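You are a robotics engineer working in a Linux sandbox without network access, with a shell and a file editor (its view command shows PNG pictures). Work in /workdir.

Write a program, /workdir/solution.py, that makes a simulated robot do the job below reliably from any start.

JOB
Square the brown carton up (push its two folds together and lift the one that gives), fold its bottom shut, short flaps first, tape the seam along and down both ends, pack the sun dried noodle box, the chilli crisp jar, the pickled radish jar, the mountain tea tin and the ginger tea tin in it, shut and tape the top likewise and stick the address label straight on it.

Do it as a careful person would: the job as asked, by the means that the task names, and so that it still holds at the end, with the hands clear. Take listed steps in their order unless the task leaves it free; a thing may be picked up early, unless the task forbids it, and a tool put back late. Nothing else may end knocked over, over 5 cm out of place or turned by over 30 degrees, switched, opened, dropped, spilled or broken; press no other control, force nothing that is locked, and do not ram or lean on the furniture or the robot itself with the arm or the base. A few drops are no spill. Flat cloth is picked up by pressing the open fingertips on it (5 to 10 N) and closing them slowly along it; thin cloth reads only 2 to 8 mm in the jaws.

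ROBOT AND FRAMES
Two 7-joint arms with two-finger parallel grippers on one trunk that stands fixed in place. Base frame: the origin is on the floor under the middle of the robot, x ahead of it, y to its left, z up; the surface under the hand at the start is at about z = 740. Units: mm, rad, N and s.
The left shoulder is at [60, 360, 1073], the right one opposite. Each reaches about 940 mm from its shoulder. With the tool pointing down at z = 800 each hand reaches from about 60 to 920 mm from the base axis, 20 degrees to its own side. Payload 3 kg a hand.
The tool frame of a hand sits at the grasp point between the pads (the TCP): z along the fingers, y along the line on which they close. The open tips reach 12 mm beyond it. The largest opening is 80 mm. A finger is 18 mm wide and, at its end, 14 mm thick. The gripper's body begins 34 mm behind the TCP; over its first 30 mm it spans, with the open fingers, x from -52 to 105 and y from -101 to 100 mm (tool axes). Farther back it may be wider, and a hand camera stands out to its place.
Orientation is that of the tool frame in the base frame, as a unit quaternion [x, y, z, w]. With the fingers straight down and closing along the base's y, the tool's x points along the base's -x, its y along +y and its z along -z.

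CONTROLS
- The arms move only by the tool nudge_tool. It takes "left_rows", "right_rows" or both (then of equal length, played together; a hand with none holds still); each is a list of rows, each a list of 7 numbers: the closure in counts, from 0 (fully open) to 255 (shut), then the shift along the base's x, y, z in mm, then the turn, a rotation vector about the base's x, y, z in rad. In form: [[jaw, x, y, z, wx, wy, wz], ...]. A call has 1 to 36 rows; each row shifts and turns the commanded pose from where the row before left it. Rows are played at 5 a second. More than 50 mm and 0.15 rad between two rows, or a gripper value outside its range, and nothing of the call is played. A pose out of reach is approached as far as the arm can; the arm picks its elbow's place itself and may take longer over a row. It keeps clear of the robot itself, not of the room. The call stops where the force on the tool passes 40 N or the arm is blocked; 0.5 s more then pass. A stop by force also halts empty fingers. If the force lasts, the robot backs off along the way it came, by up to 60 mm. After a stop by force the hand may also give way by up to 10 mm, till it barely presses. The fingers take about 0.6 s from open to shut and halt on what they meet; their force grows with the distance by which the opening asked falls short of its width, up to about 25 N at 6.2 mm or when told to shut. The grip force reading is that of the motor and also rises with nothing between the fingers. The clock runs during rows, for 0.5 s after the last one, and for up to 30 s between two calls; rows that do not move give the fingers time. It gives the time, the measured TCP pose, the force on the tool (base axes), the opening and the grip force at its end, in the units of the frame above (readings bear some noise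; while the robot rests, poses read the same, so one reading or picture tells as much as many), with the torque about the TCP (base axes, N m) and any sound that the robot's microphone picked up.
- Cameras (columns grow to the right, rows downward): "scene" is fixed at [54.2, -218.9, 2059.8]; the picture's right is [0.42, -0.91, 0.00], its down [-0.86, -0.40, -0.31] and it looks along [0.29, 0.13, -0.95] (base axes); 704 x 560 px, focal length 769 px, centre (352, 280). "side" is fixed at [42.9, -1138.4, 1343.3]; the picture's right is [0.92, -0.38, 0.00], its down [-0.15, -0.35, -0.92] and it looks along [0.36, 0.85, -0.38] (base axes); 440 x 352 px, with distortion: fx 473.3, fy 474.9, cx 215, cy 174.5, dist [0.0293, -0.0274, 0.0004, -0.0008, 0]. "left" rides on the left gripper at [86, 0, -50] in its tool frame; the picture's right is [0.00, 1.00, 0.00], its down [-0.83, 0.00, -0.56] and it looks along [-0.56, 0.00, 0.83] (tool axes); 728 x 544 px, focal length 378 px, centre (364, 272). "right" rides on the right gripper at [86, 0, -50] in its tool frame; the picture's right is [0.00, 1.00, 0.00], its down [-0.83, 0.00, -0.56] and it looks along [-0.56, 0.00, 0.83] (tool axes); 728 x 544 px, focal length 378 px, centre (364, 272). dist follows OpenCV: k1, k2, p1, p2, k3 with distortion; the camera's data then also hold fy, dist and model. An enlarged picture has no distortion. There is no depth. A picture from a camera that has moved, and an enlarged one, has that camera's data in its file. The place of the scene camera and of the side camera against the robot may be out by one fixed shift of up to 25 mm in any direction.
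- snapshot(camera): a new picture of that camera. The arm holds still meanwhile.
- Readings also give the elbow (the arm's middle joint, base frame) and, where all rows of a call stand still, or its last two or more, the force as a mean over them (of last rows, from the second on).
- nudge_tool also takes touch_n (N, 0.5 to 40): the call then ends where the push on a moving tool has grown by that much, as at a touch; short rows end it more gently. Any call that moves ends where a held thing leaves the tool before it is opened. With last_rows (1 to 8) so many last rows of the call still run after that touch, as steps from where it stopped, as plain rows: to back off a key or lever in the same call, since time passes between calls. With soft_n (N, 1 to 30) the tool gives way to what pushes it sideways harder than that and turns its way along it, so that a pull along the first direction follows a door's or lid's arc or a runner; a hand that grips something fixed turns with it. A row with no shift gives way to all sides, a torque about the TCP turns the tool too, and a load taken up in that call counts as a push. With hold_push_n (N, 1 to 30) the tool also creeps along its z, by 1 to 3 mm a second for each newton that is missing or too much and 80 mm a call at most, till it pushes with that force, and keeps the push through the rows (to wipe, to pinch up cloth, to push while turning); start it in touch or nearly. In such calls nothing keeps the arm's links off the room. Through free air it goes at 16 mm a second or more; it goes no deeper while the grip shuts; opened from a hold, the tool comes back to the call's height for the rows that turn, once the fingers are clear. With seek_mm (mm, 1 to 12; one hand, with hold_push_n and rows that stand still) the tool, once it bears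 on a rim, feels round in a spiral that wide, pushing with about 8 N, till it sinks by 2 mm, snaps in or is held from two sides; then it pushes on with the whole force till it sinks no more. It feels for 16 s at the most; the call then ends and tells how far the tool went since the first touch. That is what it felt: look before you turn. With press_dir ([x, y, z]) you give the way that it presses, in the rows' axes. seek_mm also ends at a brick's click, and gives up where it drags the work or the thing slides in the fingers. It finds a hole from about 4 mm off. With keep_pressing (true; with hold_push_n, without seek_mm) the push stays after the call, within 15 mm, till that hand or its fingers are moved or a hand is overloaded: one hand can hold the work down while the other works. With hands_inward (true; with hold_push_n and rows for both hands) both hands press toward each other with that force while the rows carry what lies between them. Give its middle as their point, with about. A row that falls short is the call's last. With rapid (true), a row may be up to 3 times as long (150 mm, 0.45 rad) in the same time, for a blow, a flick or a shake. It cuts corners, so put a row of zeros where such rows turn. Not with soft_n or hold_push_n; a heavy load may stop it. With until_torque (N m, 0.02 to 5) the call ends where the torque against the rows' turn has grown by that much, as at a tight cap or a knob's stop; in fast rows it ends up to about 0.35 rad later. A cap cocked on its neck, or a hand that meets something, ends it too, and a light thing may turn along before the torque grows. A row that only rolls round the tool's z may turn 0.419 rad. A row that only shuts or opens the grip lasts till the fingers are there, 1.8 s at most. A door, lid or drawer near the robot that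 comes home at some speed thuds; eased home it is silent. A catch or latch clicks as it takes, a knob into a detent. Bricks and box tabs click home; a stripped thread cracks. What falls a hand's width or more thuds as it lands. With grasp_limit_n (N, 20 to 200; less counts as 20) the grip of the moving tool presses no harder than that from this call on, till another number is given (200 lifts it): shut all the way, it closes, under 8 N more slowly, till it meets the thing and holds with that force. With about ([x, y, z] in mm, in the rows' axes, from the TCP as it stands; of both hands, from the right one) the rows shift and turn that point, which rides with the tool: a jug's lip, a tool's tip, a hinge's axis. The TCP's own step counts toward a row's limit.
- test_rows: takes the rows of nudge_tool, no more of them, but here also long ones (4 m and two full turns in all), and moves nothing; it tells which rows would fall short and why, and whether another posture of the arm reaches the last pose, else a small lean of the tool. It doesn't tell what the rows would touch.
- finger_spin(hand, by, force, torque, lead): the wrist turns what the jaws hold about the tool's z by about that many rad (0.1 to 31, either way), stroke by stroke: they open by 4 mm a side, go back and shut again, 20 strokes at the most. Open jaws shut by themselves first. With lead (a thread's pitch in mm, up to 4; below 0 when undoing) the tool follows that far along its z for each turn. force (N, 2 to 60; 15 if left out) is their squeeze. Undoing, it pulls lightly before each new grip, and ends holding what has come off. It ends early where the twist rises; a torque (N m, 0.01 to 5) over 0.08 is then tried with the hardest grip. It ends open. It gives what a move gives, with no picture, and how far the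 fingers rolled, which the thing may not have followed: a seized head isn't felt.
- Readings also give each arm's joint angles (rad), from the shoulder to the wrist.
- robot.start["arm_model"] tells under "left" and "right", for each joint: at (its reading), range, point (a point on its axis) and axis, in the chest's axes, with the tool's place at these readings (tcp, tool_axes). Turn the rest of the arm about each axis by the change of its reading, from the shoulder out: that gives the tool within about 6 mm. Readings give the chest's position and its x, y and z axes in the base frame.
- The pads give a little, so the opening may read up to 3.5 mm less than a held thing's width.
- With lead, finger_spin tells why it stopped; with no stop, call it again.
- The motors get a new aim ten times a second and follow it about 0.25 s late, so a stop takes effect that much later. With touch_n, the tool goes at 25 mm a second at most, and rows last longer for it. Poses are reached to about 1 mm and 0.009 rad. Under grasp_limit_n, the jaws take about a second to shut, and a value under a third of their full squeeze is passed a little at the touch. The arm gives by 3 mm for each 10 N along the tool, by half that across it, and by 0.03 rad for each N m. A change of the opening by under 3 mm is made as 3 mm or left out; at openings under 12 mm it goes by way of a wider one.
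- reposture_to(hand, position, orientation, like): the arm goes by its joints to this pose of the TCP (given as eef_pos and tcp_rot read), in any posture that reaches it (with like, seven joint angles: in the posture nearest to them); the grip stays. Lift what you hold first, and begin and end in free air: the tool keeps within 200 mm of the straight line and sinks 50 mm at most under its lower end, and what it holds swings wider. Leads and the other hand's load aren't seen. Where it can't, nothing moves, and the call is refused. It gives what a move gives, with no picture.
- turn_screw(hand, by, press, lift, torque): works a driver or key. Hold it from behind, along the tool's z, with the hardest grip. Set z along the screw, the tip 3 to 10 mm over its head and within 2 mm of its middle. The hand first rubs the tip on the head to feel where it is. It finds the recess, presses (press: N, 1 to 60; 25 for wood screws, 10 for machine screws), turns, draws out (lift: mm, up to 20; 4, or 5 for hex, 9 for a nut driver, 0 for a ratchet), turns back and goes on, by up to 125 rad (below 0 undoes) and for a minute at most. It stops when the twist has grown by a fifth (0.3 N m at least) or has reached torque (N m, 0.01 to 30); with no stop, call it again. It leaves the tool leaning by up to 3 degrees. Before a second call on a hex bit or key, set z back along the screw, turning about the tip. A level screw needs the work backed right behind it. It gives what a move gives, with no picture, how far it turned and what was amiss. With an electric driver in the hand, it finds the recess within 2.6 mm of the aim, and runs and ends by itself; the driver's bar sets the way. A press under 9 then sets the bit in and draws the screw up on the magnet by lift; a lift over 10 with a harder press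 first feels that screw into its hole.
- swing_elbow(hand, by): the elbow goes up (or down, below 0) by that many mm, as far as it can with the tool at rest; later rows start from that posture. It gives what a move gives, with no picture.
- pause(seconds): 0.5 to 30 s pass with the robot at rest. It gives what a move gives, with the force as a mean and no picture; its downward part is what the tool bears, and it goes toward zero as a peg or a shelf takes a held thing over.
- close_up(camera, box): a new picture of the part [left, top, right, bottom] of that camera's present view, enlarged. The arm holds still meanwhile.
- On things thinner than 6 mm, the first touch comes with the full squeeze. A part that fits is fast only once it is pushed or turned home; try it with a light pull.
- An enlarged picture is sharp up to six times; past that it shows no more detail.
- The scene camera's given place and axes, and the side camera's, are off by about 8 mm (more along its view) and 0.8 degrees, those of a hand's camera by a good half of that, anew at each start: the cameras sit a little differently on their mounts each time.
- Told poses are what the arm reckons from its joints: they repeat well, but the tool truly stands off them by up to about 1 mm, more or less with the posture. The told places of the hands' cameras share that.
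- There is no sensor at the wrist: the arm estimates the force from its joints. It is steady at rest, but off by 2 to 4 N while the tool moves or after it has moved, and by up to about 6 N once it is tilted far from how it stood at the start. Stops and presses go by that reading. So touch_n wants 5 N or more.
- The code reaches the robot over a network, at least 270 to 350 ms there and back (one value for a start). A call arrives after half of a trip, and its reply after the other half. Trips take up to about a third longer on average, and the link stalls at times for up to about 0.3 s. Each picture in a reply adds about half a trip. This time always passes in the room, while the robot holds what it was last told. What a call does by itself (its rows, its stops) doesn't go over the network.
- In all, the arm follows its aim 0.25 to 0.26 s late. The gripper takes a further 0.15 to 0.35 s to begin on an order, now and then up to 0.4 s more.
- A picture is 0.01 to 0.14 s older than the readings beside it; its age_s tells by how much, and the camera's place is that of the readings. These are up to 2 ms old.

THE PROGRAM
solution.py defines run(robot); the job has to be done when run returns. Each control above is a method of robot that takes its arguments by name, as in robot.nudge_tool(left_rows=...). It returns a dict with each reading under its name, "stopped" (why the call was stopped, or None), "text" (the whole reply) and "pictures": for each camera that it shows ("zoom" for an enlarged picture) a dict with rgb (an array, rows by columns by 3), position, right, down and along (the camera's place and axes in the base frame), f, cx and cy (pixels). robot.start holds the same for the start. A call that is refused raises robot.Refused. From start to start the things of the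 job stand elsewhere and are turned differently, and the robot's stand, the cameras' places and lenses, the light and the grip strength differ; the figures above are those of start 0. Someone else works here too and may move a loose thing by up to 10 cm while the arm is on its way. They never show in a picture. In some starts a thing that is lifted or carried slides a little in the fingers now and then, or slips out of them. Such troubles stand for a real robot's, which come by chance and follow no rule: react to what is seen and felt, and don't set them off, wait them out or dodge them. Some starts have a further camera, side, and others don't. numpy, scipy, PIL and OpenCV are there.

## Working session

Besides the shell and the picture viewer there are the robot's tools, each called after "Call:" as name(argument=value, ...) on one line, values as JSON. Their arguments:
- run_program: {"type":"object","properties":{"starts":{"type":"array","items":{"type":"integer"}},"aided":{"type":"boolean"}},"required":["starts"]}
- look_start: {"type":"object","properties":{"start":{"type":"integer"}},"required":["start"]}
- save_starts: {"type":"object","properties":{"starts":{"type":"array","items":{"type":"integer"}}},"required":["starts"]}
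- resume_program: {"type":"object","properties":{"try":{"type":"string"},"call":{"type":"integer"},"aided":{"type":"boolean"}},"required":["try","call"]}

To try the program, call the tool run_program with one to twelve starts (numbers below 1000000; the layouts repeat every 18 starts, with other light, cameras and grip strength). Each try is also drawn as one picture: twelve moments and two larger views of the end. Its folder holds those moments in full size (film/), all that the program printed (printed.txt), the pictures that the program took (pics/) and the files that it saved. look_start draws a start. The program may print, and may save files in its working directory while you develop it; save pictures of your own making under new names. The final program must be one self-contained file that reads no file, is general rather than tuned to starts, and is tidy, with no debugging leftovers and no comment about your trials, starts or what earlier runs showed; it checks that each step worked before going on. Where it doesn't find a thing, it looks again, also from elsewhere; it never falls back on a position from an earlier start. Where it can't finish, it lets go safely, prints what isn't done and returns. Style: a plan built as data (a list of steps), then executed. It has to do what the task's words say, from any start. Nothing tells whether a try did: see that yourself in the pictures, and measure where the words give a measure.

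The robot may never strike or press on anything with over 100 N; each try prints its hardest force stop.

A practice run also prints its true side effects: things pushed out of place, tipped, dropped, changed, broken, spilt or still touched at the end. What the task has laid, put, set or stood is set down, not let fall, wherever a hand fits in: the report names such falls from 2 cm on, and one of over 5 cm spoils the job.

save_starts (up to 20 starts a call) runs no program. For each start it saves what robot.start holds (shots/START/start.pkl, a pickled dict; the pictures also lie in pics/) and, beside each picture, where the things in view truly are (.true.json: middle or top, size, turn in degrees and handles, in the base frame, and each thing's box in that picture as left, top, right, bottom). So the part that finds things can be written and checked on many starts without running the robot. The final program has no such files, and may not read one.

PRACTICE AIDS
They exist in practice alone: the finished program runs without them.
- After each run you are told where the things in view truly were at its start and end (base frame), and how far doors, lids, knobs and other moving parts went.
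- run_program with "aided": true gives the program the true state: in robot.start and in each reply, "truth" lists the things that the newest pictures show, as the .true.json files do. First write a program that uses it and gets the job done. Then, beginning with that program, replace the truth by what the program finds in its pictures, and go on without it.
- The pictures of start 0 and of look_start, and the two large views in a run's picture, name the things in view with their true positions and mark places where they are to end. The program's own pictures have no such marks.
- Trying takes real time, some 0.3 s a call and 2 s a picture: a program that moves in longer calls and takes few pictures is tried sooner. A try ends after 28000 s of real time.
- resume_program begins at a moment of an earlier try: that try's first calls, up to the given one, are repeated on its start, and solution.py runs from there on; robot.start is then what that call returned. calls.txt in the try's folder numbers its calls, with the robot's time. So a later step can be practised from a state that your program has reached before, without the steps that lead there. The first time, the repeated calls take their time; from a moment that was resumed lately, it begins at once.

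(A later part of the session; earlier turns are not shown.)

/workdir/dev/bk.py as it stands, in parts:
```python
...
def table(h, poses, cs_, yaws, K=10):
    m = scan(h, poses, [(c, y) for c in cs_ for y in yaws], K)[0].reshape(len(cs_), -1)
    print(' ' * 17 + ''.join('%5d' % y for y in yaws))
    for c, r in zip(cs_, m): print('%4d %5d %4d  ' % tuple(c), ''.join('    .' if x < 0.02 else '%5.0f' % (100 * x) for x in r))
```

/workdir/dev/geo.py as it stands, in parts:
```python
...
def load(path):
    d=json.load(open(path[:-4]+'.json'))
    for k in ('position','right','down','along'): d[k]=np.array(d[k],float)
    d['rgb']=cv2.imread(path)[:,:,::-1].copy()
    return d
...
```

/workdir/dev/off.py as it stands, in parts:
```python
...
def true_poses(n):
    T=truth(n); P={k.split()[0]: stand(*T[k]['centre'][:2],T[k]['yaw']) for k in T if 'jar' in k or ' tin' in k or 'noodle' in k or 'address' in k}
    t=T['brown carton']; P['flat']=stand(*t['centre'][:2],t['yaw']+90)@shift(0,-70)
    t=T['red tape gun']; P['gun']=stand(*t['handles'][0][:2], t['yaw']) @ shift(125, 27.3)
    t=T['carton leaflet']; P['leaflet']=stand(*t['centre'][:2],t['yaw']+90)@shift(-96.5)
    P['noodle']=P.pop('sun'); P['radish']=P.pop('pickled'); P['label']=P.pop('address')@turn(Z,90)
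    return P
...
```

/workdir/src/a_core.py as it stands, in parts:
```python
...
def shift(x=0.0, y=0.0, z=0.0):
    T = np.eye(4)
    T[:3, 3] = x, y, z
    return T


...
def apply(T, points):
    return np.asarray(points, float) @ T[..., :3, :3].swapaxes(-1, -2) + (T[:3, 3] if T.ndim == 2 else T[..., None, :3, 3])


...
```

```bash
cd /workdir; cat src/e_carton.py; cat src/z_dev.py; cat dev/off.py
```

```text
# ---------------------------------------------------------------- moves on the carton. Its frame has the origin in
# the middle of the walls, x across the seam and away from the robot, y along the seam, z toward the flaps at hand

BOTTOM_UP, UPRIGHT = TABLE + 119, TABLE + 50        # height of that origin
LID = 52                                            # outer face of the shut flaps
ACROSS = axes(-Z, Y)                                # fingers down, closing across the seam
CARD = (1.5, 8)                                     # what the jaws read on a flap


def placed(frame, moves):
    """The moves, given in the frame's axes, in those of the base."""
    def place(point):
        return (frame @ point[0], point[1]) if isinstance(point, tuple) else frame @ point
    return [move._replace(ways={h: [place(p) for p in way] for h, way in move.ways.items()}) for move in moves]


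def from_above(moves):
    """The moves, with each hand coming down from the travelling height and going up to it again."""
    ways, out = strokes(moves), []
    for move in moves:
        fresh = {h: [raised(ways[h][0])] for h in move.ways if all(h not in m.ways for m in out)}
        out += [Move(fresh), move] if fresh else [move]
    return out + [go(hand, raised(way[-1])) for hand, way in ways.items()]


def clear_of_table(carton, foot, head, gap):
    """The carton's pose, moved up or down till its lowest edge is `gap` over the table."""
    lowest = min(apply(carton, (x, 0, z))[2] for x in (-74, 74) for z in (-foot, head))
    return shift(z=TABLE + gap - lowest) @ carton


def square_up(flat):
    """The hands push the flat's two folds together and lift the right one; then the right hand hooks over it and
    bends the walls well past upright, so that they spring back square. Angles are those of the short walls."""
    def left_fold(angle):
        return flat @ shift(0, 170 - 100 * (cos_sin(30)[0] - cos_sin(np.clip(angle, 30, 90))[0]))

    def right_fold(angle, inward, down):
        c, s = cos_sin(angle)
        return vec(0, -200 - 140 * c - 4 * s + inward, 4 + 140 * s - down)

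    def stop(angle, press):
        (c, s), tilt = cos_sin(angle), np.interp(angle, (15, 55), (0, 12))
        pose = touch((0, 0, np.interp(angle, (30, 60), (2, 5)) + 16 * cos_sin(tilt)[1]), turn(X, -tilt) @ ACROSS, (-8, 0, 12))
        knuckles = apply(pose, [(-52, 0, -42), (-52, 0, -80)]) - 4 * Z
        return left_fold(angle) @ shift(0, max(4 * s, *(4 - knuckles @ (0, s, c)) / s) - press) @ pose

    def prise(hand, stage):
        angle, press = stage[:2]
        pose = stop(angle, press) if hand == 'left' else left_fold(angle) @ touch(
            right_fold(angle, press, np.interp(angle, (2, 60), (7, 10))), ACROSS, (8, 0, 12))
        return shift(z=sum(stage[2:])) @ pose, 0

    def hook(angle, inward=2, down=1, base=None):
        return left_fold(base or angle) @ touch(right_fold(angle, inward, down - 4), turn(X, 15) @ DOWN, (0, -30, -4))

    def opening(hand, angle):
        return stop(angle, 2) if hand == 'left' else hook(angle, 2, np.interp(angle, (88, 102), (1, 5)))

    return from_above([
        both(prise, (2, -7, 80)), both(prise, (2, -7), step=15), both(prise, (2, 9.5), step=1.5),
        both(prise, *[(a, np.interp(a, (6, 14, 25), (9.5, 4.5, 2.5))) for a in range(3, 37)]),
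        go('right', prise('right', (36, -4)), prise('right', (28, -14)), prise('right', (28, -14, 70)), step=10),
        go('right', (shift(z=60) @ hook(30, -14, -10), 64), hook(30, -14, -10), hook(30, -14), step=20),
        both(opening, *range(30, 103, 3), step=10),
        go('left', stop(102, -15), step=5), go('left', shift(z=150) @ stop(102, -30)),
        go('right', *[hook(a, 0, 5) for a in range(104, 125, 2)], step=10),
        go('right', *[hook(a, 0, 4) for a in np.arange(124.5, 138, 0.5)], touch=8, wait=6),
        go('right', *[hook(a, 0, np.interp(a, (75, 95, 125), (-10, 0, 3))) for a in range(125, 74, -5)], step=10),
        go('right', hook(75, -40, -70), step=20)])


def stand_up(lying, goal, hand, camera):
    """Takes the lying carton by its upper long flap and stands it at the goal with that flap up."""
    foot, pitch = goal[2, 3] - TABLE, 35

    def rolled(angle):
        return lying @ shift(-74, 0, -foot) @ turn(Y, angle) @ shift(74, 0, foot)

    def on_flap(carton, skew=0):
        return carton @ shift(72, 0, 100) @ turn(Y, skew) @ axes(-Z, camera * Y)

    start, end = on_flap(lying, pitch), on_flap(goal)
    lift = [(on_flap(rolled(a), pitch - a), 7 + 28 * math.tan(math.radians(pitch - a))) for a in range(0, pitch + 1, 5)]
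    carry = [on_flap(clear_of_table(blend(rolled(pitch), goal, s), foot, 119, 14)) for s in np.linspace(0, 1, 9)]
    return from_above([go(hand, (shift(*lying[:3, 2] * 55) @ start, 80), step=30), go(hand, start, step=30),
                       go(hand, lift[0]), go(hand, *lift[1:], step=8), go(hand, (lift[-1][0], 0), width=CARD),
                       go(hand, *carry, step=20, width=CARD), go(hand, end, step=4), go(hand, (end, 40))])


def squeezed(start, way, across, opening):
    """Both hands press the sides of their fingers on the ends of the carton at `start` and lead it along the way."""
    def at_end(hand, frame, room, lift=0):
        return shift(z=lift) @ frame @ shift(across, SIDE[hand] * (114 + room), 33) @ axes(-Z, SIDE[hand] * Y)

    return from_above([both(lambda hand, lift: (at_end(hand, start, 18, lift), opening), 90),
                       both(lambda hand, room: at_end(hand, start, room), 18, step=15),
                       both(lambda hand, room: at_end(hand, start, room), -3.5, step=4),
                       both(lambda hand, frame: at_end(hand, frame, -3.5), *way, step=8),
                       both(lambda hand, room: at_end(hand, way[-1], room), 45, step=8)])


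def carry(carton, goal):
    return squeezed(carton, [shift(z=14) @ blend(carton, goal, s) for s in np.linspace(0, 1, 9)] + [goal], 0, 70)


def tip_over(carton, lying, roll=66):
    """The hands roll the bottom-up carton most of the way; then its edge drags on the table and it turns in the grip."""
    def leaning(angle):
        return lying @ turn(Y, 180) @ shift(74, 0, -48) @ turn(Y, angle - 90) @ shift(-74, 0, 48)

    def slipped(angle):
        return leaning(angle) @ shift(-52, 0, 33) @ turn(Y, roll - angle) @ shift(52, 0, -33)

    ahead = shift(*lying[:3, 2] * 50) @ leaning(roll)
    way = [clear_of_table(blend(carton, ahead, s), 119, LID, 10) for s in np.linspace(0, 1, 13)]
    return squeezed(carton, way + [slipped(a) for a in np.linspace(roll, 90, 7)], -52, 0)


def fold_short_flap(carton, hand, side, peak=108):
    """The shut fingers take a short flap by its free edge and crease it past the flat."""
    def on_edge(angle, press):
        c, s = cos_sin(angle)
        return shift(-28, side * (102 - 71 * s + 4 * c), 56 + 71 * c + 4 * s - press) @ DOWN

    return from_above(placed(carton, [
        go(hand, (on_edge(0, -7), 0)), go(hand, on_edge(0, 3.5), step=3),
        go(hand, *[on_edge(a, 3.5) for a in np.linspace(0, peak, 19)[1:]], step=8, wait=8),
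        go(hand, *[on_edge(a, 0) for a in np.linspace(peak, 45, 6)[1:]], on_edge(45, -70), step=20)]))


def bend_flaps(carton, first, last, far=None, wait=0):
    """Both hands push the short flaps, or the long ones with the hand `far` on the far one, from one angle to
    another. Angles count outward from upright."""
    def on_flap(hand, stage):
        angle, lift = stage
        flap = turn(Z, 90 * SIDE[hand]) @ shift(102, 0, 44) if far is None else turn(Z, 180 * (hand != far)) @ shift(72, 0, 48)
        (c, s), lean = cos_sin(angle), max(0, 14 - 0.1 * angle)
        on_edge = push * (angle - lean) < 0
        place = (71 if on_edge else 58) * vec(s, 0, c) - 2 * push * vec(c, 0, -s) + lift * Z
        corner = 8 * push * np.sign(cos_sin(angle - lean)[0]), 0, 0 if on_edge else 12
        return carton @ flap @ touch(place, turn(Y, lean) @ axes(-Z, X), corner), 0

    push = np.sign(last - first)
    start, release = first - 12 * push, last - 30 * push
    return from_above([both(on_flap, (start, 60)), both(on_flap, (start, 0), step=20),
                       both(on_flap, *[(a, 0) for a in np.linspace(start, last, 25)[1:]], step=10, wait=wait),
                       both(on_flap, *[(a, 0) for a in np.linspace(last, release, 6)[1:]], (release, 110), step=15)])


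def fold_long_flaps(carton, hand, pitch=0):
    """This hand rolls each long flap in by its end while the other holds down what is folded."""
    holder, end = OTHER[hand], SIDE[hand]

    def pinch(side, angle, out=0):
        c, s = cos_sin(pitch)
        return (shift(70 * side, 0, 48) @ turn(Y, -angle * side) @ shift(2 * side, end * (91 + out), 54)
                @ axes(vec(0, -end * c, -s), Z))

    def roll(side):
        return [go(hand, (pinch(side, 0, 70), 50), step=30), go(hand, pinch(side, 0), step=20),
                go(hand, (pinch(side, 0), 0), width=CARD), go(hand, *[pinch(side, a) for a in np.linspace(5, 60, 12)])]

    def leave(side):
        return [go(hand, (pinch(side, 60), 12)), go(hand, pinch(side, 60, 70), step=15)]

    def on_far_flap(height):
        return touch((36, -60 * end, LID + height), turn(Y, 25) @ DOWN, (-8, 0, 12))

    def on_short_flaps(height):
        return shift(-38, 0, 56 + height) @ DOWN

    def on_both(height):
        return shift(0, -70 * end, 60 + height) @ axes(-Z, -end * Y)

    return from_above(placed(carton, [
        go(holder, (on_short_flaps(60), 80)), go(holder, on_short_flaps(0), step=10), *roll(1),
        go(holder, on_short_flaps(104)), go(holder, (on_far_flap(95), 0), on_far_flap(40)),
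        go(holder, on_far_flap(21), step=8), *leave(1), go(holder, on_far_flap(-1), step=6), *roll(-1),
        go(holder, (on_far_flap(75), 50), step=30), go(holder, on_both(75), on_both(55), step=30),
        go(holder, on_both(30), step=8), *leave(-1), go(holder, on_both(2), step=6), go(holder, on_both(75), step=15)]))


DROOP = 19                                          # the tape gun sags till its handle lies on the hand's camera
GUN_IN_HAND = turn(Y, DROOP)                        # gun axes: x toward the handle's tail, z toward the plate
GRASP = 75.0                                        # from the roll's middle to the jaws, along the handle
HANDLE = (17, 30)
ROLLER = vec(-103 - GRASP, -34.4, 0)
GUN_BODY = np.array(beads((121, 0, 0), (-2, 0, 0), 19, 6) + beads((-142, -15, -12), (-172, -28, -12), 19, 2)
                    + beads((-142, -15, 12), (-172, -28, 12), 19, 2)
                    + [[30 * math.cos(a) - GRASP, 30 * math.sin(a) + 27, 0, 34] for a in np.arange(6) * math.pi / 3])
GUN_BODY[:, :3] = apply(GUN_IN_HAND, GUN_BODY[:, :3])


def gun_pose(along, height, slope):
    """The roller's axis `along` the pull, which runs toward -y; the handle rises at `slope` over the pull."""
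    c, s = cos_sin(slope)
    return touch((0, -along, height), axes(-X, vec(0, -c, s)), ROLLER) @ np.linalg.inv(GUN_IN_HAND)


def holder_pose(along, height, aside=0):
    """One open finger on each long flap; as `aside` goes to 1 the hand turns and leans toward the robot."""
    return shift(0, -along, LID + height) @ turn(Z, 40 * aside) @ turn(X, -25 * aside) @ ACROSS @ shift(-8, 0, -12)


def gun_grasp(gun, lean, above=0):
    """`gun` has its origin under the roll's middle and its x toward the roller."""
    return gun @ shift(-GRASP, -27.3, 29 + above) @ DOWN @ turn(Y, -lean)


def take_gun(gun, lean):
    grasp = gun_grasp(gun, lean)
    return from_above([go('right', (gun_grasp(gun, lean, 70), 50)), go('right', grasp, step=15),
                       go('right', (grasp, 0), width=HANDLE), go('right', gun_grasp(gun, lean, 100), step=10, width=HANDLE)])


def put_gun(gun, lean):
    """The sagging roller end meets the table first; the gun then levels itself in the jaws as they go down."""
    grasp = gun_grasp(gun, lean, 0.5)
    return from_above([go('right', gun_grasp(gun, lean, 110), step=20), go('right', grasp, step=6),
                       go('right', (grasp, 50)), go('right', gun_grasp(gun, lean, 70), step=15)])


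def hold_lid(carton):
    """The left hand presses both long flaps shut and leans out of the gun's way."""
    return placed(carton, [
        go('left', (holder_pose(62, 150), 64)), go('left', holder_pose(62, 55)), go('left', holder_pose(62, 5), step=8),
        go('left', (holder_pose(62, 5), 50), *[holder_pose(62, 5 - 6 * s, s) for s in (0.25, 0.5, 0.75, 1)], step=8),
        go('left', holder_pose(62, -5, 1), step=8)])


def lay_tape(carton, first, last):
    """Up one end, along the seam and down the other end, with the handle at slopes from `first` to `last`."""
    def gun(*points, step=4, sound=None):
        return go('right', *[gun_pose(*point) for point in points], step=step, sound=sound)

    def holder(along, height, back=0):
        return shift(-back) @ holder_pose(along, height, 1)

    return placed(carton, [
        gun((-135, 100, 105), step=45), gun((-135, 40, first), (-124, 6, first), step=20),
        gun((-108, 6, first), (-104, 42, first), step=3, sound='rip'), gun((-121, 44, first), (-121, 68, 105), step=8),
        gun((-96, 68, 95), (-93, 60, 95), (-84, 60, 95)),
        go('left', holder(62, 30), step=10), go('left', holder(62, 35, 130), holder(-20, 50, 150), step=25),
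        gun((0, 60, 85), (80, 60, 72), step=8, sound='rip'),
        go('left', holder(-65, 35, 100), holder(-65, 25), step=25), go('left', holder(-65, -5), step=6),
        gun((102, 60, 70), (124, 61, 65)), gun((124, 58, last), (122, 42, last), step=15),
        gun((111, 42, last), (108, 6, last), step=3, sound='rip'), gun((112, 5, 40), (112, 5, 54), step=8, sound='snap'),
        gun((140, 5, 45), (160, 130, 65), step=20), go('left', holder(-65, 60), step=15)])


# ---------------------------------------------------------------- moves on the goods

def drag(hand, start, end, spread):
    """The fingertips bear down on a thing's top, at the pose `start`, and slide it over the table."""
    way = [blend(start, end, share) for share in np.linspace(0, 1, 5)]
    return from_above([go(hand, (shift(z=80) @ start, 80)), go(hand, (shift(z=2) @ start, spread), step=15),
                       go(hand, *[start] * 8, push=6), go(hand, *way, step=5, push=6), go(hand, shift(z=60) @ end, step=15)])


def transfer(hand, grasp, release, width, height):
    """Picks up a thing of that width and sets it down, with the TCP no lower than `height` on the way."""
    held = width - 7, width + 4
    return from_above([go(hand, (shift(z=90) @ grasp, 80)), go(hand, (shift(z=50) @ grasp, width + 13), grasp, step=15),
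                       go(hand, (grasp, 0), width=held),
                       go(hand, raised(grasp, height), raised(release, height), shift(z=14) @ release, step=20, width=held),
                       go(hand, shift(z=-1) @ release, step=2, touch=7), go(hand, (release, width + 7)),
                       go(hand, shift(z=60) @ release, step=15)])


# ================================================================ development only
import pickle, time, sys
np.set_printoptions(precision=1, suppress=True, linewidth=200)
class Spy:
    """counts the calls and prints one line for each"""
    def __init__(s, robot, n=0, loud=True):
        s.r = robot; s.n = n; s.Refused = robot.Refused; s.start = dict(robot.start); s.loud = loud; s.T = {}
        if 'left_eef_pos' not in s.start: s.start.update(s.pause(seconds=0.5))
        if 'arm_model' not in s.start: s.start.update(ARM0)
    def __getattr__(s, name):
        def call(**kw):
            try: r = getattr(s.r, name)(**kw)
            except s.Refused as e:
                print('REFUSED', name, str(e)[:200]); raise
            s.n += 1
            if 'truth' in r and r.get('pictures'): s.T = {t['name']: t for t in r['truth']}
            hands = [h for h in HANDS if h + '_rows' in kw or kw.get('hand') == h]
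            extra = [l for l in r['text'].split('\n') if l and not l.startswith(('t:', 'left_', 'right_', 'chest', 'stops so far', 'hardest press', 'left joints', 'right joints', 'left joint', 'right joint'))] if hands else []
            extra = [e for e in extra if 'allow a turn' not in e]
            if hands and (s.loud or extra):
                print('%3d' % s.n, ' | '.join('%s %s F%s w%.0f' % (h[0], np.round(r[h + '_eef_pos']).astype(int), np.round(r[h + '_force']).astype(int), r[h + '_grip_width']) for h in hands),
                      *([np.array(r[hands[0] + '_joint angles'])] if name == 'reposture_to' else []), *[e[:150] for e in extra])
            return r
        return call
def snap(rig, names=('wall', 'bottom'), cam='side', box=None, around=None, size=200):
    spy = rig.robot
    if around is not None:
        c = CAMS[cam]; d = vec(*around) - c['position']; z = d @ c['along']
        u, v, r = c['cx'] + c['f'] * (d @ c['right']) / z, c['cy'] + c['f'] * (d @ c['down']) / z, c['f'] * size / z
        H, W = c['shape']; box = [int(max(0, u - r)), int(max(0, v - r * .8)), int(min(W, u + r)), int(min(H, v + r * .8))]
    spy.close_up(camera=cam, box=box) if box else spy.snapshot(camera=cam)
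    out = []
    for n, t in sorted(spy.T.items()):
        if any(k in n for k in names) and 'leaflet' not in n:
            n = n.replace('brown carton ', '').replace(' flap', '').replace('bottom', 'b').replace(' top', ' t')
            out.append('%s %.0f' % (n, t['now']) if 'now' in t else '%s %s y%s t%s' % (n, t.get('centre', t.get('top')), t.get('yaw'), t.get('tilt')))
    print('%3d SNAP' % spy.n, '; '.join(out))
    return spy.T
def true_carton(rig, near, which='bottom'):
    T = snap(rig, ('left wall', which), around=near[:3, 3], size=260)
    if 'brown carton' not in T or 'brown carton back wall' not in T: T = {**snap(rig, (), cam='scene'), **T}
    f, k = vec(*T['brown carton']['centre']), vec(*T['brown carton back wall']['centre'])
    F = stand(*(f + k)[:2] / 2, yaw_of(near) + wrap(T['brown carton']['yaw'] - 90 - yaw_of(near), 180), (f + k)[2] / 2)
    rig.things['carton'] = (F, vec(76, 106, 119))
    print('    carton', F[:3, 3], 'yaw %.1f' % yaw_of(F), 'tilt', T['brown carton']['tilt'], 'skew', (k - f) @ F[:3, 1]); return F
def true_gun(rig, near):
    T = snap(rig, ('tape',), around=near); t = T['red tape gun']
    return stand(*t['handles'][0][:2], t['yaw']) @ shift(125, 27.3)
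def in_hand(rig):
    T = rig.robot.T
    if 'red tape gun' in T: print('    in hand', apply(np.linalg.inv(rig.pose('right')), [T['red tape gun']['centre'], T['red tape gun']['handles'][0]]).ravel(), rig.now['right_ft_torque'])
def begin(robot, n, left, right, leaflet=(774, -150, 0)):
    rig = Rig(Spy(robot, n)); rig.things['leaflet'] = (stand(*leaflet, 873) @ shift(-48) @ turn(Y, 20), vec(5, 210, 141)); rig.things['feeder'] = (stand(660, 147, 4, 777), vec(60, 60, 38)); rig.jaws = {'left': left, 'right': right}
    return rig
_choose = Rig.choose
def choose(self, variants, touching=WORK, floor=-np.inf, enough=0.5):
    variants = list(variants); r = _choose(self, variants, touching, floor, enough)
    if floor == 0 and (r[0] < 0.4 or len(variants) > 1): print('    score %.2f' % r[0], [i for i, v in enumerate(variants) if v is r[2]], r[1])
    return r
Rig.choose = choose
_travel = Rig.travel
def travel(self, hand, pose, goal):
    sc = self.route(hand, goal, self.outline(OTHER[hand]))[0]
    if sc < 0.4: print('    route %s %.2f' % (hand, sc))
    _travel(self, hand, pose, goal)
Rig.travel = travel
def true_roller(rig, F):
    rig.robot.close_up(camera='side', box=[100, 20, 360, 230]); T = rig.robot.T
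    c, h = apply(np.linalg.inv(F), [T['red tape gun']['centre'], T['red tape gun']['handles'][0]])[:, 1:]
    a = math.atan2(*(c - h)[::-1]) - math.atan2(17.3, 93); u = vec(math.cos(a), math.sin(a))
    cart = apply(np.linalg.inv(F), T['brown carton']['centre'])[1] if 'brown carton' in T else np.nan
    return 'true roller', (h + 233 * u - 34.4 * vec(-u[1], u[0])) * [-1, 1], 'slope %.0f' % -math.degrees(a), 'carton %.0f' % cart
def goods11(rig):
    for n,p in (('jar1',(311,208)),('jar2',(371,225)),('tin1',(442,225)),('tin2',(505,225))): rig.things[n]=(stand(*p,0,774),vec(25,25,34))
    rig.things['noodle']=(stand(630,-45,0,760),vec(22,58,20)); rig.things['gun']=(stand(533,-355,7,769),vec(50,50,29))
"""offline use of the program's parts"""
import glob, pickle, sys
exec(''.join(open(f).read() for f in sorted(glob.glob('/workdir/src/*.py'))))
class Fake:
    Refused = RuntimeError
    def __init__(s, n): s.start = pickle.load(open(f'/workdir/shots/{n}/start.pkl', 'rb'))
rig = Rig(Fake(11))
def hand_gap(Tl, Tr, load=None, wl=80):
    f = np.array(beads((0,wl/2+7,4),(0,wl/2+13,-26),10,3) + beads((0,-wl/2-7,4),(0,-wl/2-13,-26),10,3))
    a = np.vstack([HAND_BODY, f]); b = HAND_BODY if load is None else np.vstack([HAND_BODY, load])
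    return (np.linalg.norm(apply(Tl, a[:, :3])[:, None] - apply(Tr, b[:, :3])[None], axis=-1) - a[:, 3, None] - b[:, 3]).min()
Rig.choose = _choose
def why(moves, touching=WORK):
    ways = filled(strokes(moves), 70, 0.3); best = {}
    for hand, stroke in ways.items():
        arm = rig.arms[hand]; paths, sc = rig.postures(hand, stroke, touching); best[hand] = paths; q = paths[0]
        err = np.linalg.norm(arm.forward(q)[0] - np.array(stroke)[:, :3, 3], axis=1)
        free = np.minimum(q - arm.limits[:, 0], arm.limits[:, 1] - q); k = np.unravel_index(free.argmin(), free.shape)
        c, r = rig.outline(hand, q)
        rooms = {n: (round(box_distance(b, c, r)[:, :LINK_BEADS].min()), round(box_distance(b, c, r)[:, LINK_BEADS:].min())) for n, b in rig.things.items()}
        print(hand, np.round(sc, 2).tolist(), 'err %.0f at %d/%d' % (err.max(), err.argmax(), len(q)), stroke[err.argmax()][:3, 3], 'limit j%d %.2f at %d' % (k[1] + 1, free.min(), k[0]), 'j4min %.2f j6 %.2f' % (q[:, 3].min(), np.abs(q[:, 5]).min()), {n: v for n, v in rooms.items() if v[0] < 60 or (v[1] < 40 and n not in touching)})
    if len(best) == 2:
        room = arm_room(rig.outline('left', best['left'][0]), rig.outline('right', best['right'][0])); print('arms', np.round(room, 2).tolist())
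def scene11():
    rig.things['leaflet'] = (stand(774,-150,0, 873) @ shift(-48) @ turn(Y, 20), vec(5, 210, 141)); rig.things['feeder'] = (stand(660, 147, 4, 777), vec(60, 60, 38))
import json
def truth(s):
    T={}
    for f in glob.glob(f'/workdir/shots/{s}/pics/*.true.json'):
        for t in json.load(open(f))['things']: T[t['name']]=t
    return T
def scene(n):
    T=truth(n); rig.things={k:v for k,v in rig.things.items() if k in ('table','mast','left stand','right stand')}
    for name,t in T.items():
        if 'jar' in name or 'tin' in name or 'noodle' in name or 'feeder' in name: rig.things[name.split()[0]]=(stand(*t['centre'][:2],t['yaw'],t['centre'][2]),vec(*t['size'])/2)
    if 'carton leaflet' in T: t=T['carton leaflet']; rig.things['leaflet']=(stand(*t['centre'][:2],t['yaw']+90,873) @ shift(-48) @ turn(Y, 20), vec(5, 210, 141))
    if 'red tape gun' in T:
        t=T['red tape gun']; g=stand(*t['handles'][0][:2], t['yaw']) @ shift(125, 27.3)
        rig.things['roll']=(g@shift(0,0,29),vec(46,46,29)); rig.things['handle']=(g@shift(-125,-27.3,29),vec(65,13,17)); rig.things['nose']=(g@shift(80,-45,29),vec(40,28,29))
    return T
def data(n):
    """collected views of layout n"""
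    D = pickle.load(open(glob.glob(f'/workdir/runs/08[56]_start{18 + n}/data.pkl')[0], 'rb'))
    for v in D['log']: v['pic']['rgb'] = cv2.imdecode(np.frombuffer(v.pop('png'), np.uint8), 1)
    return D
_truth0 = truth
def truth(n):
    return {**_truth0(n), **{k: v for k, v in pickle.load(open(glob.glob(f'/workdir/runs/08[56]_start{18 + n}/data.pkl')[0], 'rb'))['truth'].items() if 'size' in v}}
def views(D, *tags):
    return [View(v['cam'], v['pic']) for v in D['log'] if v['tag'] in tags]
def true_poses(n):
    T=truth(n); P={k.split()[0]: stand(*T[k]['centre'][:2],T[k]['yaw']) for k in T if 'jar' in k or ' tin' in k or 'noodle' in k or 'address' in k}
    t=T['brown carton']; P['flat']=stand(*t['centre'][:2],t['yaw']+90)@shift(0,-70)
    t=T['red tape gun']; P['gun']=stand(*t['handles'][0][:2], t['yaw']) @ shift(125, 27.3)
    t=T['carton leaflet']; P['leaflet']=stand(*t['centre'][:2],t['yaw']+90)@shift(-96.5)
    P['noodle']=P.pop('sun'); P['radish']=P.pop('pickled'); P['label']=P.pop('address')@turn(Z,90)
    return P
def draw(eyes, view, rgb, parts, colour=(0,255,0)):
    P=[view.project(p, eyes.mount[view.hand]) for p in parts]; w,nn=outline_points(P)
    for u,v in w@np.vstack(P): cv2.circle(rgb,(int(round(u)),int(round(v))),0,colour,-1)
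```

```bash
cd /workdir; cat dev/test_survey.py; cat dev/collect.py; cat dev/mont.py; cat dev/show.sh; ls runs | tail -50; ls /tmp/*.py /tmp/*.pkl 2>/dev/null | head -80
```

```text
exec(open('/workdir/dev/off.py').read())
from multiprocessing import Pool
def one(n):
    D=data(n); P=true_poses(n); e=Eyes(); over=views(D,'over'); t0=time.time()
    V=views(D,'flat','over')
    f=find(e,over,'flat'); f=e.fit(V,BROWN,lambda:KINDS['flat'].parts,f.values,(20,20,10),(14,8,5,3,2.5),True)
    t=find_table(e,V,f.pose); l=find_leaflet(e,V,t.pose); inv=np.linalg.inv(t.pose)
    def err(s,k,per):
        d=np.linalg.inv(P[k])@s.pose; return '%s %.0f %.0f %.0f s%.1f'%(k[:3],d[0,3],d[1,3],wrap(yaw_of(d),per) if per>10 else 0,s.support)
    lt=inv@l.pose; out=['%d T %s s%.1f'%(n,t.values.round(),t.support),'L%s'%lt[:2,3].round(),err(l,'leaflet',360),err(f,'flat',360)]
    area=t.pose@shift(lt[0,3]/2),(lt[0,3]/2+100,t.values[3]+60)
    before=lambda p:(apply(np.linalg.inv(l.pose),p)[...,0]<-15)|(abs(apply(np.linalg.inv(l.pose),p)[...,1])>225)
    for name,k in (('noodle box','noodle'),('mountain tin','mountain'),('ginger tin','ginger'),('gun','gun'),('label','label')):
        s=find(e,V,name,*area,before); out.append(err(s,k,KINDS[name].period))
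        if k=='gun': gun=s
    far=lambda s,r: (lambda p: np.linalg.norm(p[...,:2]-s.values[:2],axis=-1)>r)
    a=find(e,V,'chilli jar',*area,lambda p:before(p)&far(gun,200)(p)); b=find(e,V,'chilli jar',*area,lambda p:before(p)&far(gun,200)(p)&far(a,45)(p))
    a,b=sorted((a,b),key=lambda s:-np.nanmean(e.chart(V,RED,50,s.pose,(30,30),3)[1][...,0]))
    out+=[err(a,'chilli',10),err(b,'radish',10),'%.0fs'%(time.time()-t0)]
    pickle.dump((t.pose,t.values[3]),open(f'/tmp/table{n}.pkl','wb'))
    return '|'.join(out)
with Pool(2) as p: print('\n'.join(p.map(one,range(18))))
def look_pose(target, bearing, elevation=56, distance=400):
    c, s = cos_sin(elevation)
    return shift(*target) @ turn(Z, bearing) @ shift(-distance * c, 0, distance * s) @ turn(Y, elevation - 56) @ DOWN @ shift(-86, 0, 50)

def run(robot):
    rig = Rig(Spy(robot, 0, False)); Rig.choose = _choose; Rig.travel = _travel
    T, log = {t['name']: t for t in robot.start['truth']}, []
    def shot(cam, tag):
        r = rig.robot.snapshot(camera=cam); p = r['pictures'][cam]
        for t in r['truth']: T[t['name']] = t
        log.append(dict(cam=cam, tag=tag, truth=r['truth'], tool=rig.pose(cam) if cam in HANDS else None, joints={h: rig.joints(h) for h in HANDS}, pic={k: v for k, v in p.items() if k != 'rgb'},
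                        png=cv2.imencode('.png', p['rgb'])[1].tobytes()))
    def view(hand, poses, tag):
        try:
            rig.perform([[go(hand, p)] for p in poses]); shot(hand, tag)
        except Trouble as e: print(tag, hand, str(e)[:30], end='; ')
    rig.things['far'] = (shift(1300, 0, 700), vec(680, 3000, 305))
    for h in HANDS: rig.park(h)
    shot('scene', 'scene')
    for h in HANDS: view(h, [shift(340, 200 * SIDE[h], 1170) @ DOWN], 'over')
    del rig.things['far']
    t = T['brown carton']; flat = stand(*t['centre'][:2], t['yaw'] + 90) @ shift(0, -70); yaw = yaw_of(flat)
    t = T.get('carton leaflet', dict(centre=apply(flat, (290, 0, 0)), yaw=yaw - 90)); rig.things['leaflet'] = (stand(*t['centre'][:2], t['yaw'] + 90, 873) @ shift(-48) @ turn(Y, 20), vec(5, 210, 141))
    T.setdefault('red tape gun', dict(centre=apply(flat, (50, -240, 29))))
    def centre(*names): return np.mean([T[n]['centre'] for n in names if n in T], 0)
    for h in ('right', 'left'):
        for b in (0, 90, -90, 180):
            view(h, [look_pose(flat[:3, 3], yaw + b + d, e, 430) for e in (62, 72) for d in (0, 25, -25)], 'flat')
        if h == 'right':
            for b in (0, 90): view(h, [look_pose(centre('red tape gun'), yaw + b + d, 62, 350) for d in (0, -25, 25)], 'gun')
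        else:
            for b in (0, -90): view(h, [look_pose(centre('chilli crisp jar', 'pickled radish jar', 'mountain tea tin', 'ginger tea tin'), yaw + b + d, 62, 350) for d in (0, -25, 25)], 'goods')
            view(h, [look_pose(centre('sun dried noodle box'), yaw + d, 56, 330) for d in (0, -25, 25)], 'noodle')
            view(h, [look_pose(centre('address label'), yaw + d, 56, 250) for d in (0, -25, 25)], 'label')
    pickle.dump(dict(log=log, truth=T), open('data.pkl', 'wb'))
import sys, cv2, numpy as np
def mont(files, out, cols=2, scale=1.0):
    ims=[cv2.imread(f) for f in files]
    H=max(i.shape[0] for i in ims); W=max(i.shape[1] for i in ims)
    t=[]
    for f,i in zip(files,ims):
        c=np.zeros((H,W,3),np.uint8); c[:i.shape[0],:i.shape[1]]=i
        c=cv2.resize(c,None,fx=scale,fy=scale,interpolation=cv2.INTER_AREA)
        cv2.putText(c,f.split('/')[-1][:-4],(4,14),0,0.5,(0,255,255),1)
        t.append(c)
    while len(t)%cols: t.append(np.zeros_like(t[0]))
    cv2.imwrite(out,np.vstack([np.hstack(t[i:i+cols]) for i in range(0,len(t),cols)]))
if __name__=='__main__':
    mont(sys.argv[4:],sys.argv[1],int(sys.argv[2]),float(sys.argv[3]))
#!/bin/bash
# show.sh [cols scale glob]: prints the newest run and draws its pictures
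d=$(ls -d /workdir/runs/* | tail -1); echo $d
cut -c1-${W:-250} $d/printed.txt | tail -${N:-80}
python3 /workdir/dev/mont.py /workdir/pics/m.png ${1:-4} ${2:-0.8} $(ls $d/pics/*${3:-zoom}.png | tail -${M:-16})
055_start11
056_start11
057_start11
058_start11
059_start11
060_start11
061_start11
062_start11
063_start11
064_start11
065_start11
066_start11
067_start11
068_start11
069_start11
070_start11
070_start29
071_start11
072_start11
073_start11
074_start11
075_start11
076_start11
077_start11
078_start11
079_start11
080_start11
081_start11
082_start11
083_start11
084_start18
084_start33
085_start18
085_start19
085_start20
085_start21
085_start22
085_start23
085_start24
085_start25
085_start26
086_start27
086_start28
086_start29
086_start30
086_start31
086_start32
086_start33
086_start34
086_start35
/tmp/a.py
/tmp/b.py
/tmp/c.py
/tmp/fscan_859.pkl
/tmp/h1.py
/tmp/h2.py
/tmp/h3.py
/tmp/h4.py
/tmp/h5.py
/tmp/h6.py
/tmp/h7.py
/tmp/o.py
/tmp/s.py
/tmp/scan_859.pkl
/tmp/t.py
/tmp/table0.pkl
/tmp/table1.pkl
/tmp/table10.pkl
/tmp/table11.pkl
/tmp/table12.pkl
/tmp/table13.pkl
/tmp/table14.pkl
/tmp/table15.pkl
/tmp/table16.pkl
/tmp/table17.pkl
/tmp/table2.pkl
/tmp/table3.pkl
/tmp/table4.pkl
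/tmp/table5.pkl
/tmp/table6.pkl
/tmp/table7.pkl
/tmp/table8.pkl
/tmp/table9.pkl
/tmp/tape.py
```

View /workdir/start0/pics/000_scene.png

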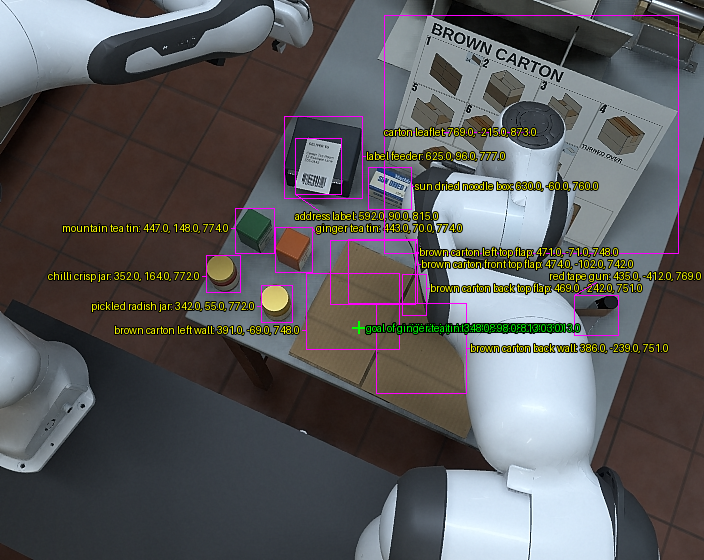

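```bash
cd /workdir; cat > dev/layouts.py <<'EOF'
exec(open('/workdir/dev/off.py').read())
def canvas(table, half):
    im=np.full((330,400,3),255,np.uint8)
    return im
def px(p): # base frame -> picture, x up, y left; 0.42 px/mm
    p=np.asarray(p); return np.int32(np.round(np.stack([200-(p[...,1]+150)*0.4, 325-(p[...,0]-130)*0.4],-1)))
def rect(im,pose,hx,hy,c,t=1):
    cv2.polylines(im,[px(apply(pose,[(-hx,-hy,0),(hx,-hy,0),(hx,hy,0),(-hx,hy,0)]))],True,c,t)
def base(n,goods=True):
    P=true_poses(n); table,half=pickle.load(open(f'/tmp/table{n}.pkl','rb')); im=canvas(table,half)
    rect(im,table@shift(350),350,half,(150,150,150))
    rect(im,P['leaflet']@shift(48),48,210,(0,0,0))
    rect(im,P['label']@shift(33),60,60,(60,60,60)); rect(im,P['label'],50,31,(200,0,200))
    g=P['gun']; cv2.circle(im,tuple(px(g[:3,3]).tolist()),20,(0,0,255),1); rect(im,g@shift(-125,-27),65,13,(0,0,255)); rect(im,g@shift(80,-45),40,28,(0,0,255))
    if goods:
        rect(im,P['flat'],118,169,(30,90,160))
        for k in('chilli','radish'): cv2.circle(im,tuple(px(P[k][:3,3]).tolist()),10,(0,160,200),1)
        for k in('mountain','ginger'): rect(im,P[k],23.5,23.5,(0,140,0))
        rect(im,P['noodle'],58,22,(255,0,0))
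    cv2.putText(im,str(n),(3,15),0,.5,(0,0,0)); cv2.drawMarker(im,tuple(px([410,-160,0]).tolist()),(0,0,0),0,6)
    return im
def sheet(ims,out,cols=5):
    ims=list(ims)
    while len(ims)%cols: ims.append(np.zeros_like(ims[0]))
    cv2.imwrite(out,np.vstack([np.hstack(ims[i:i+cols]) for i in range(0,len(ims),cols)]))
if __name__=='__main__' and len(sys.argv)>1 and sys.argv[1]=='draw': sheet([base(n) for n in range(18)],'/workdir/pics/lay.png')
EOF
python3 dev/layouts.py draw
```

```text
(no output)
```

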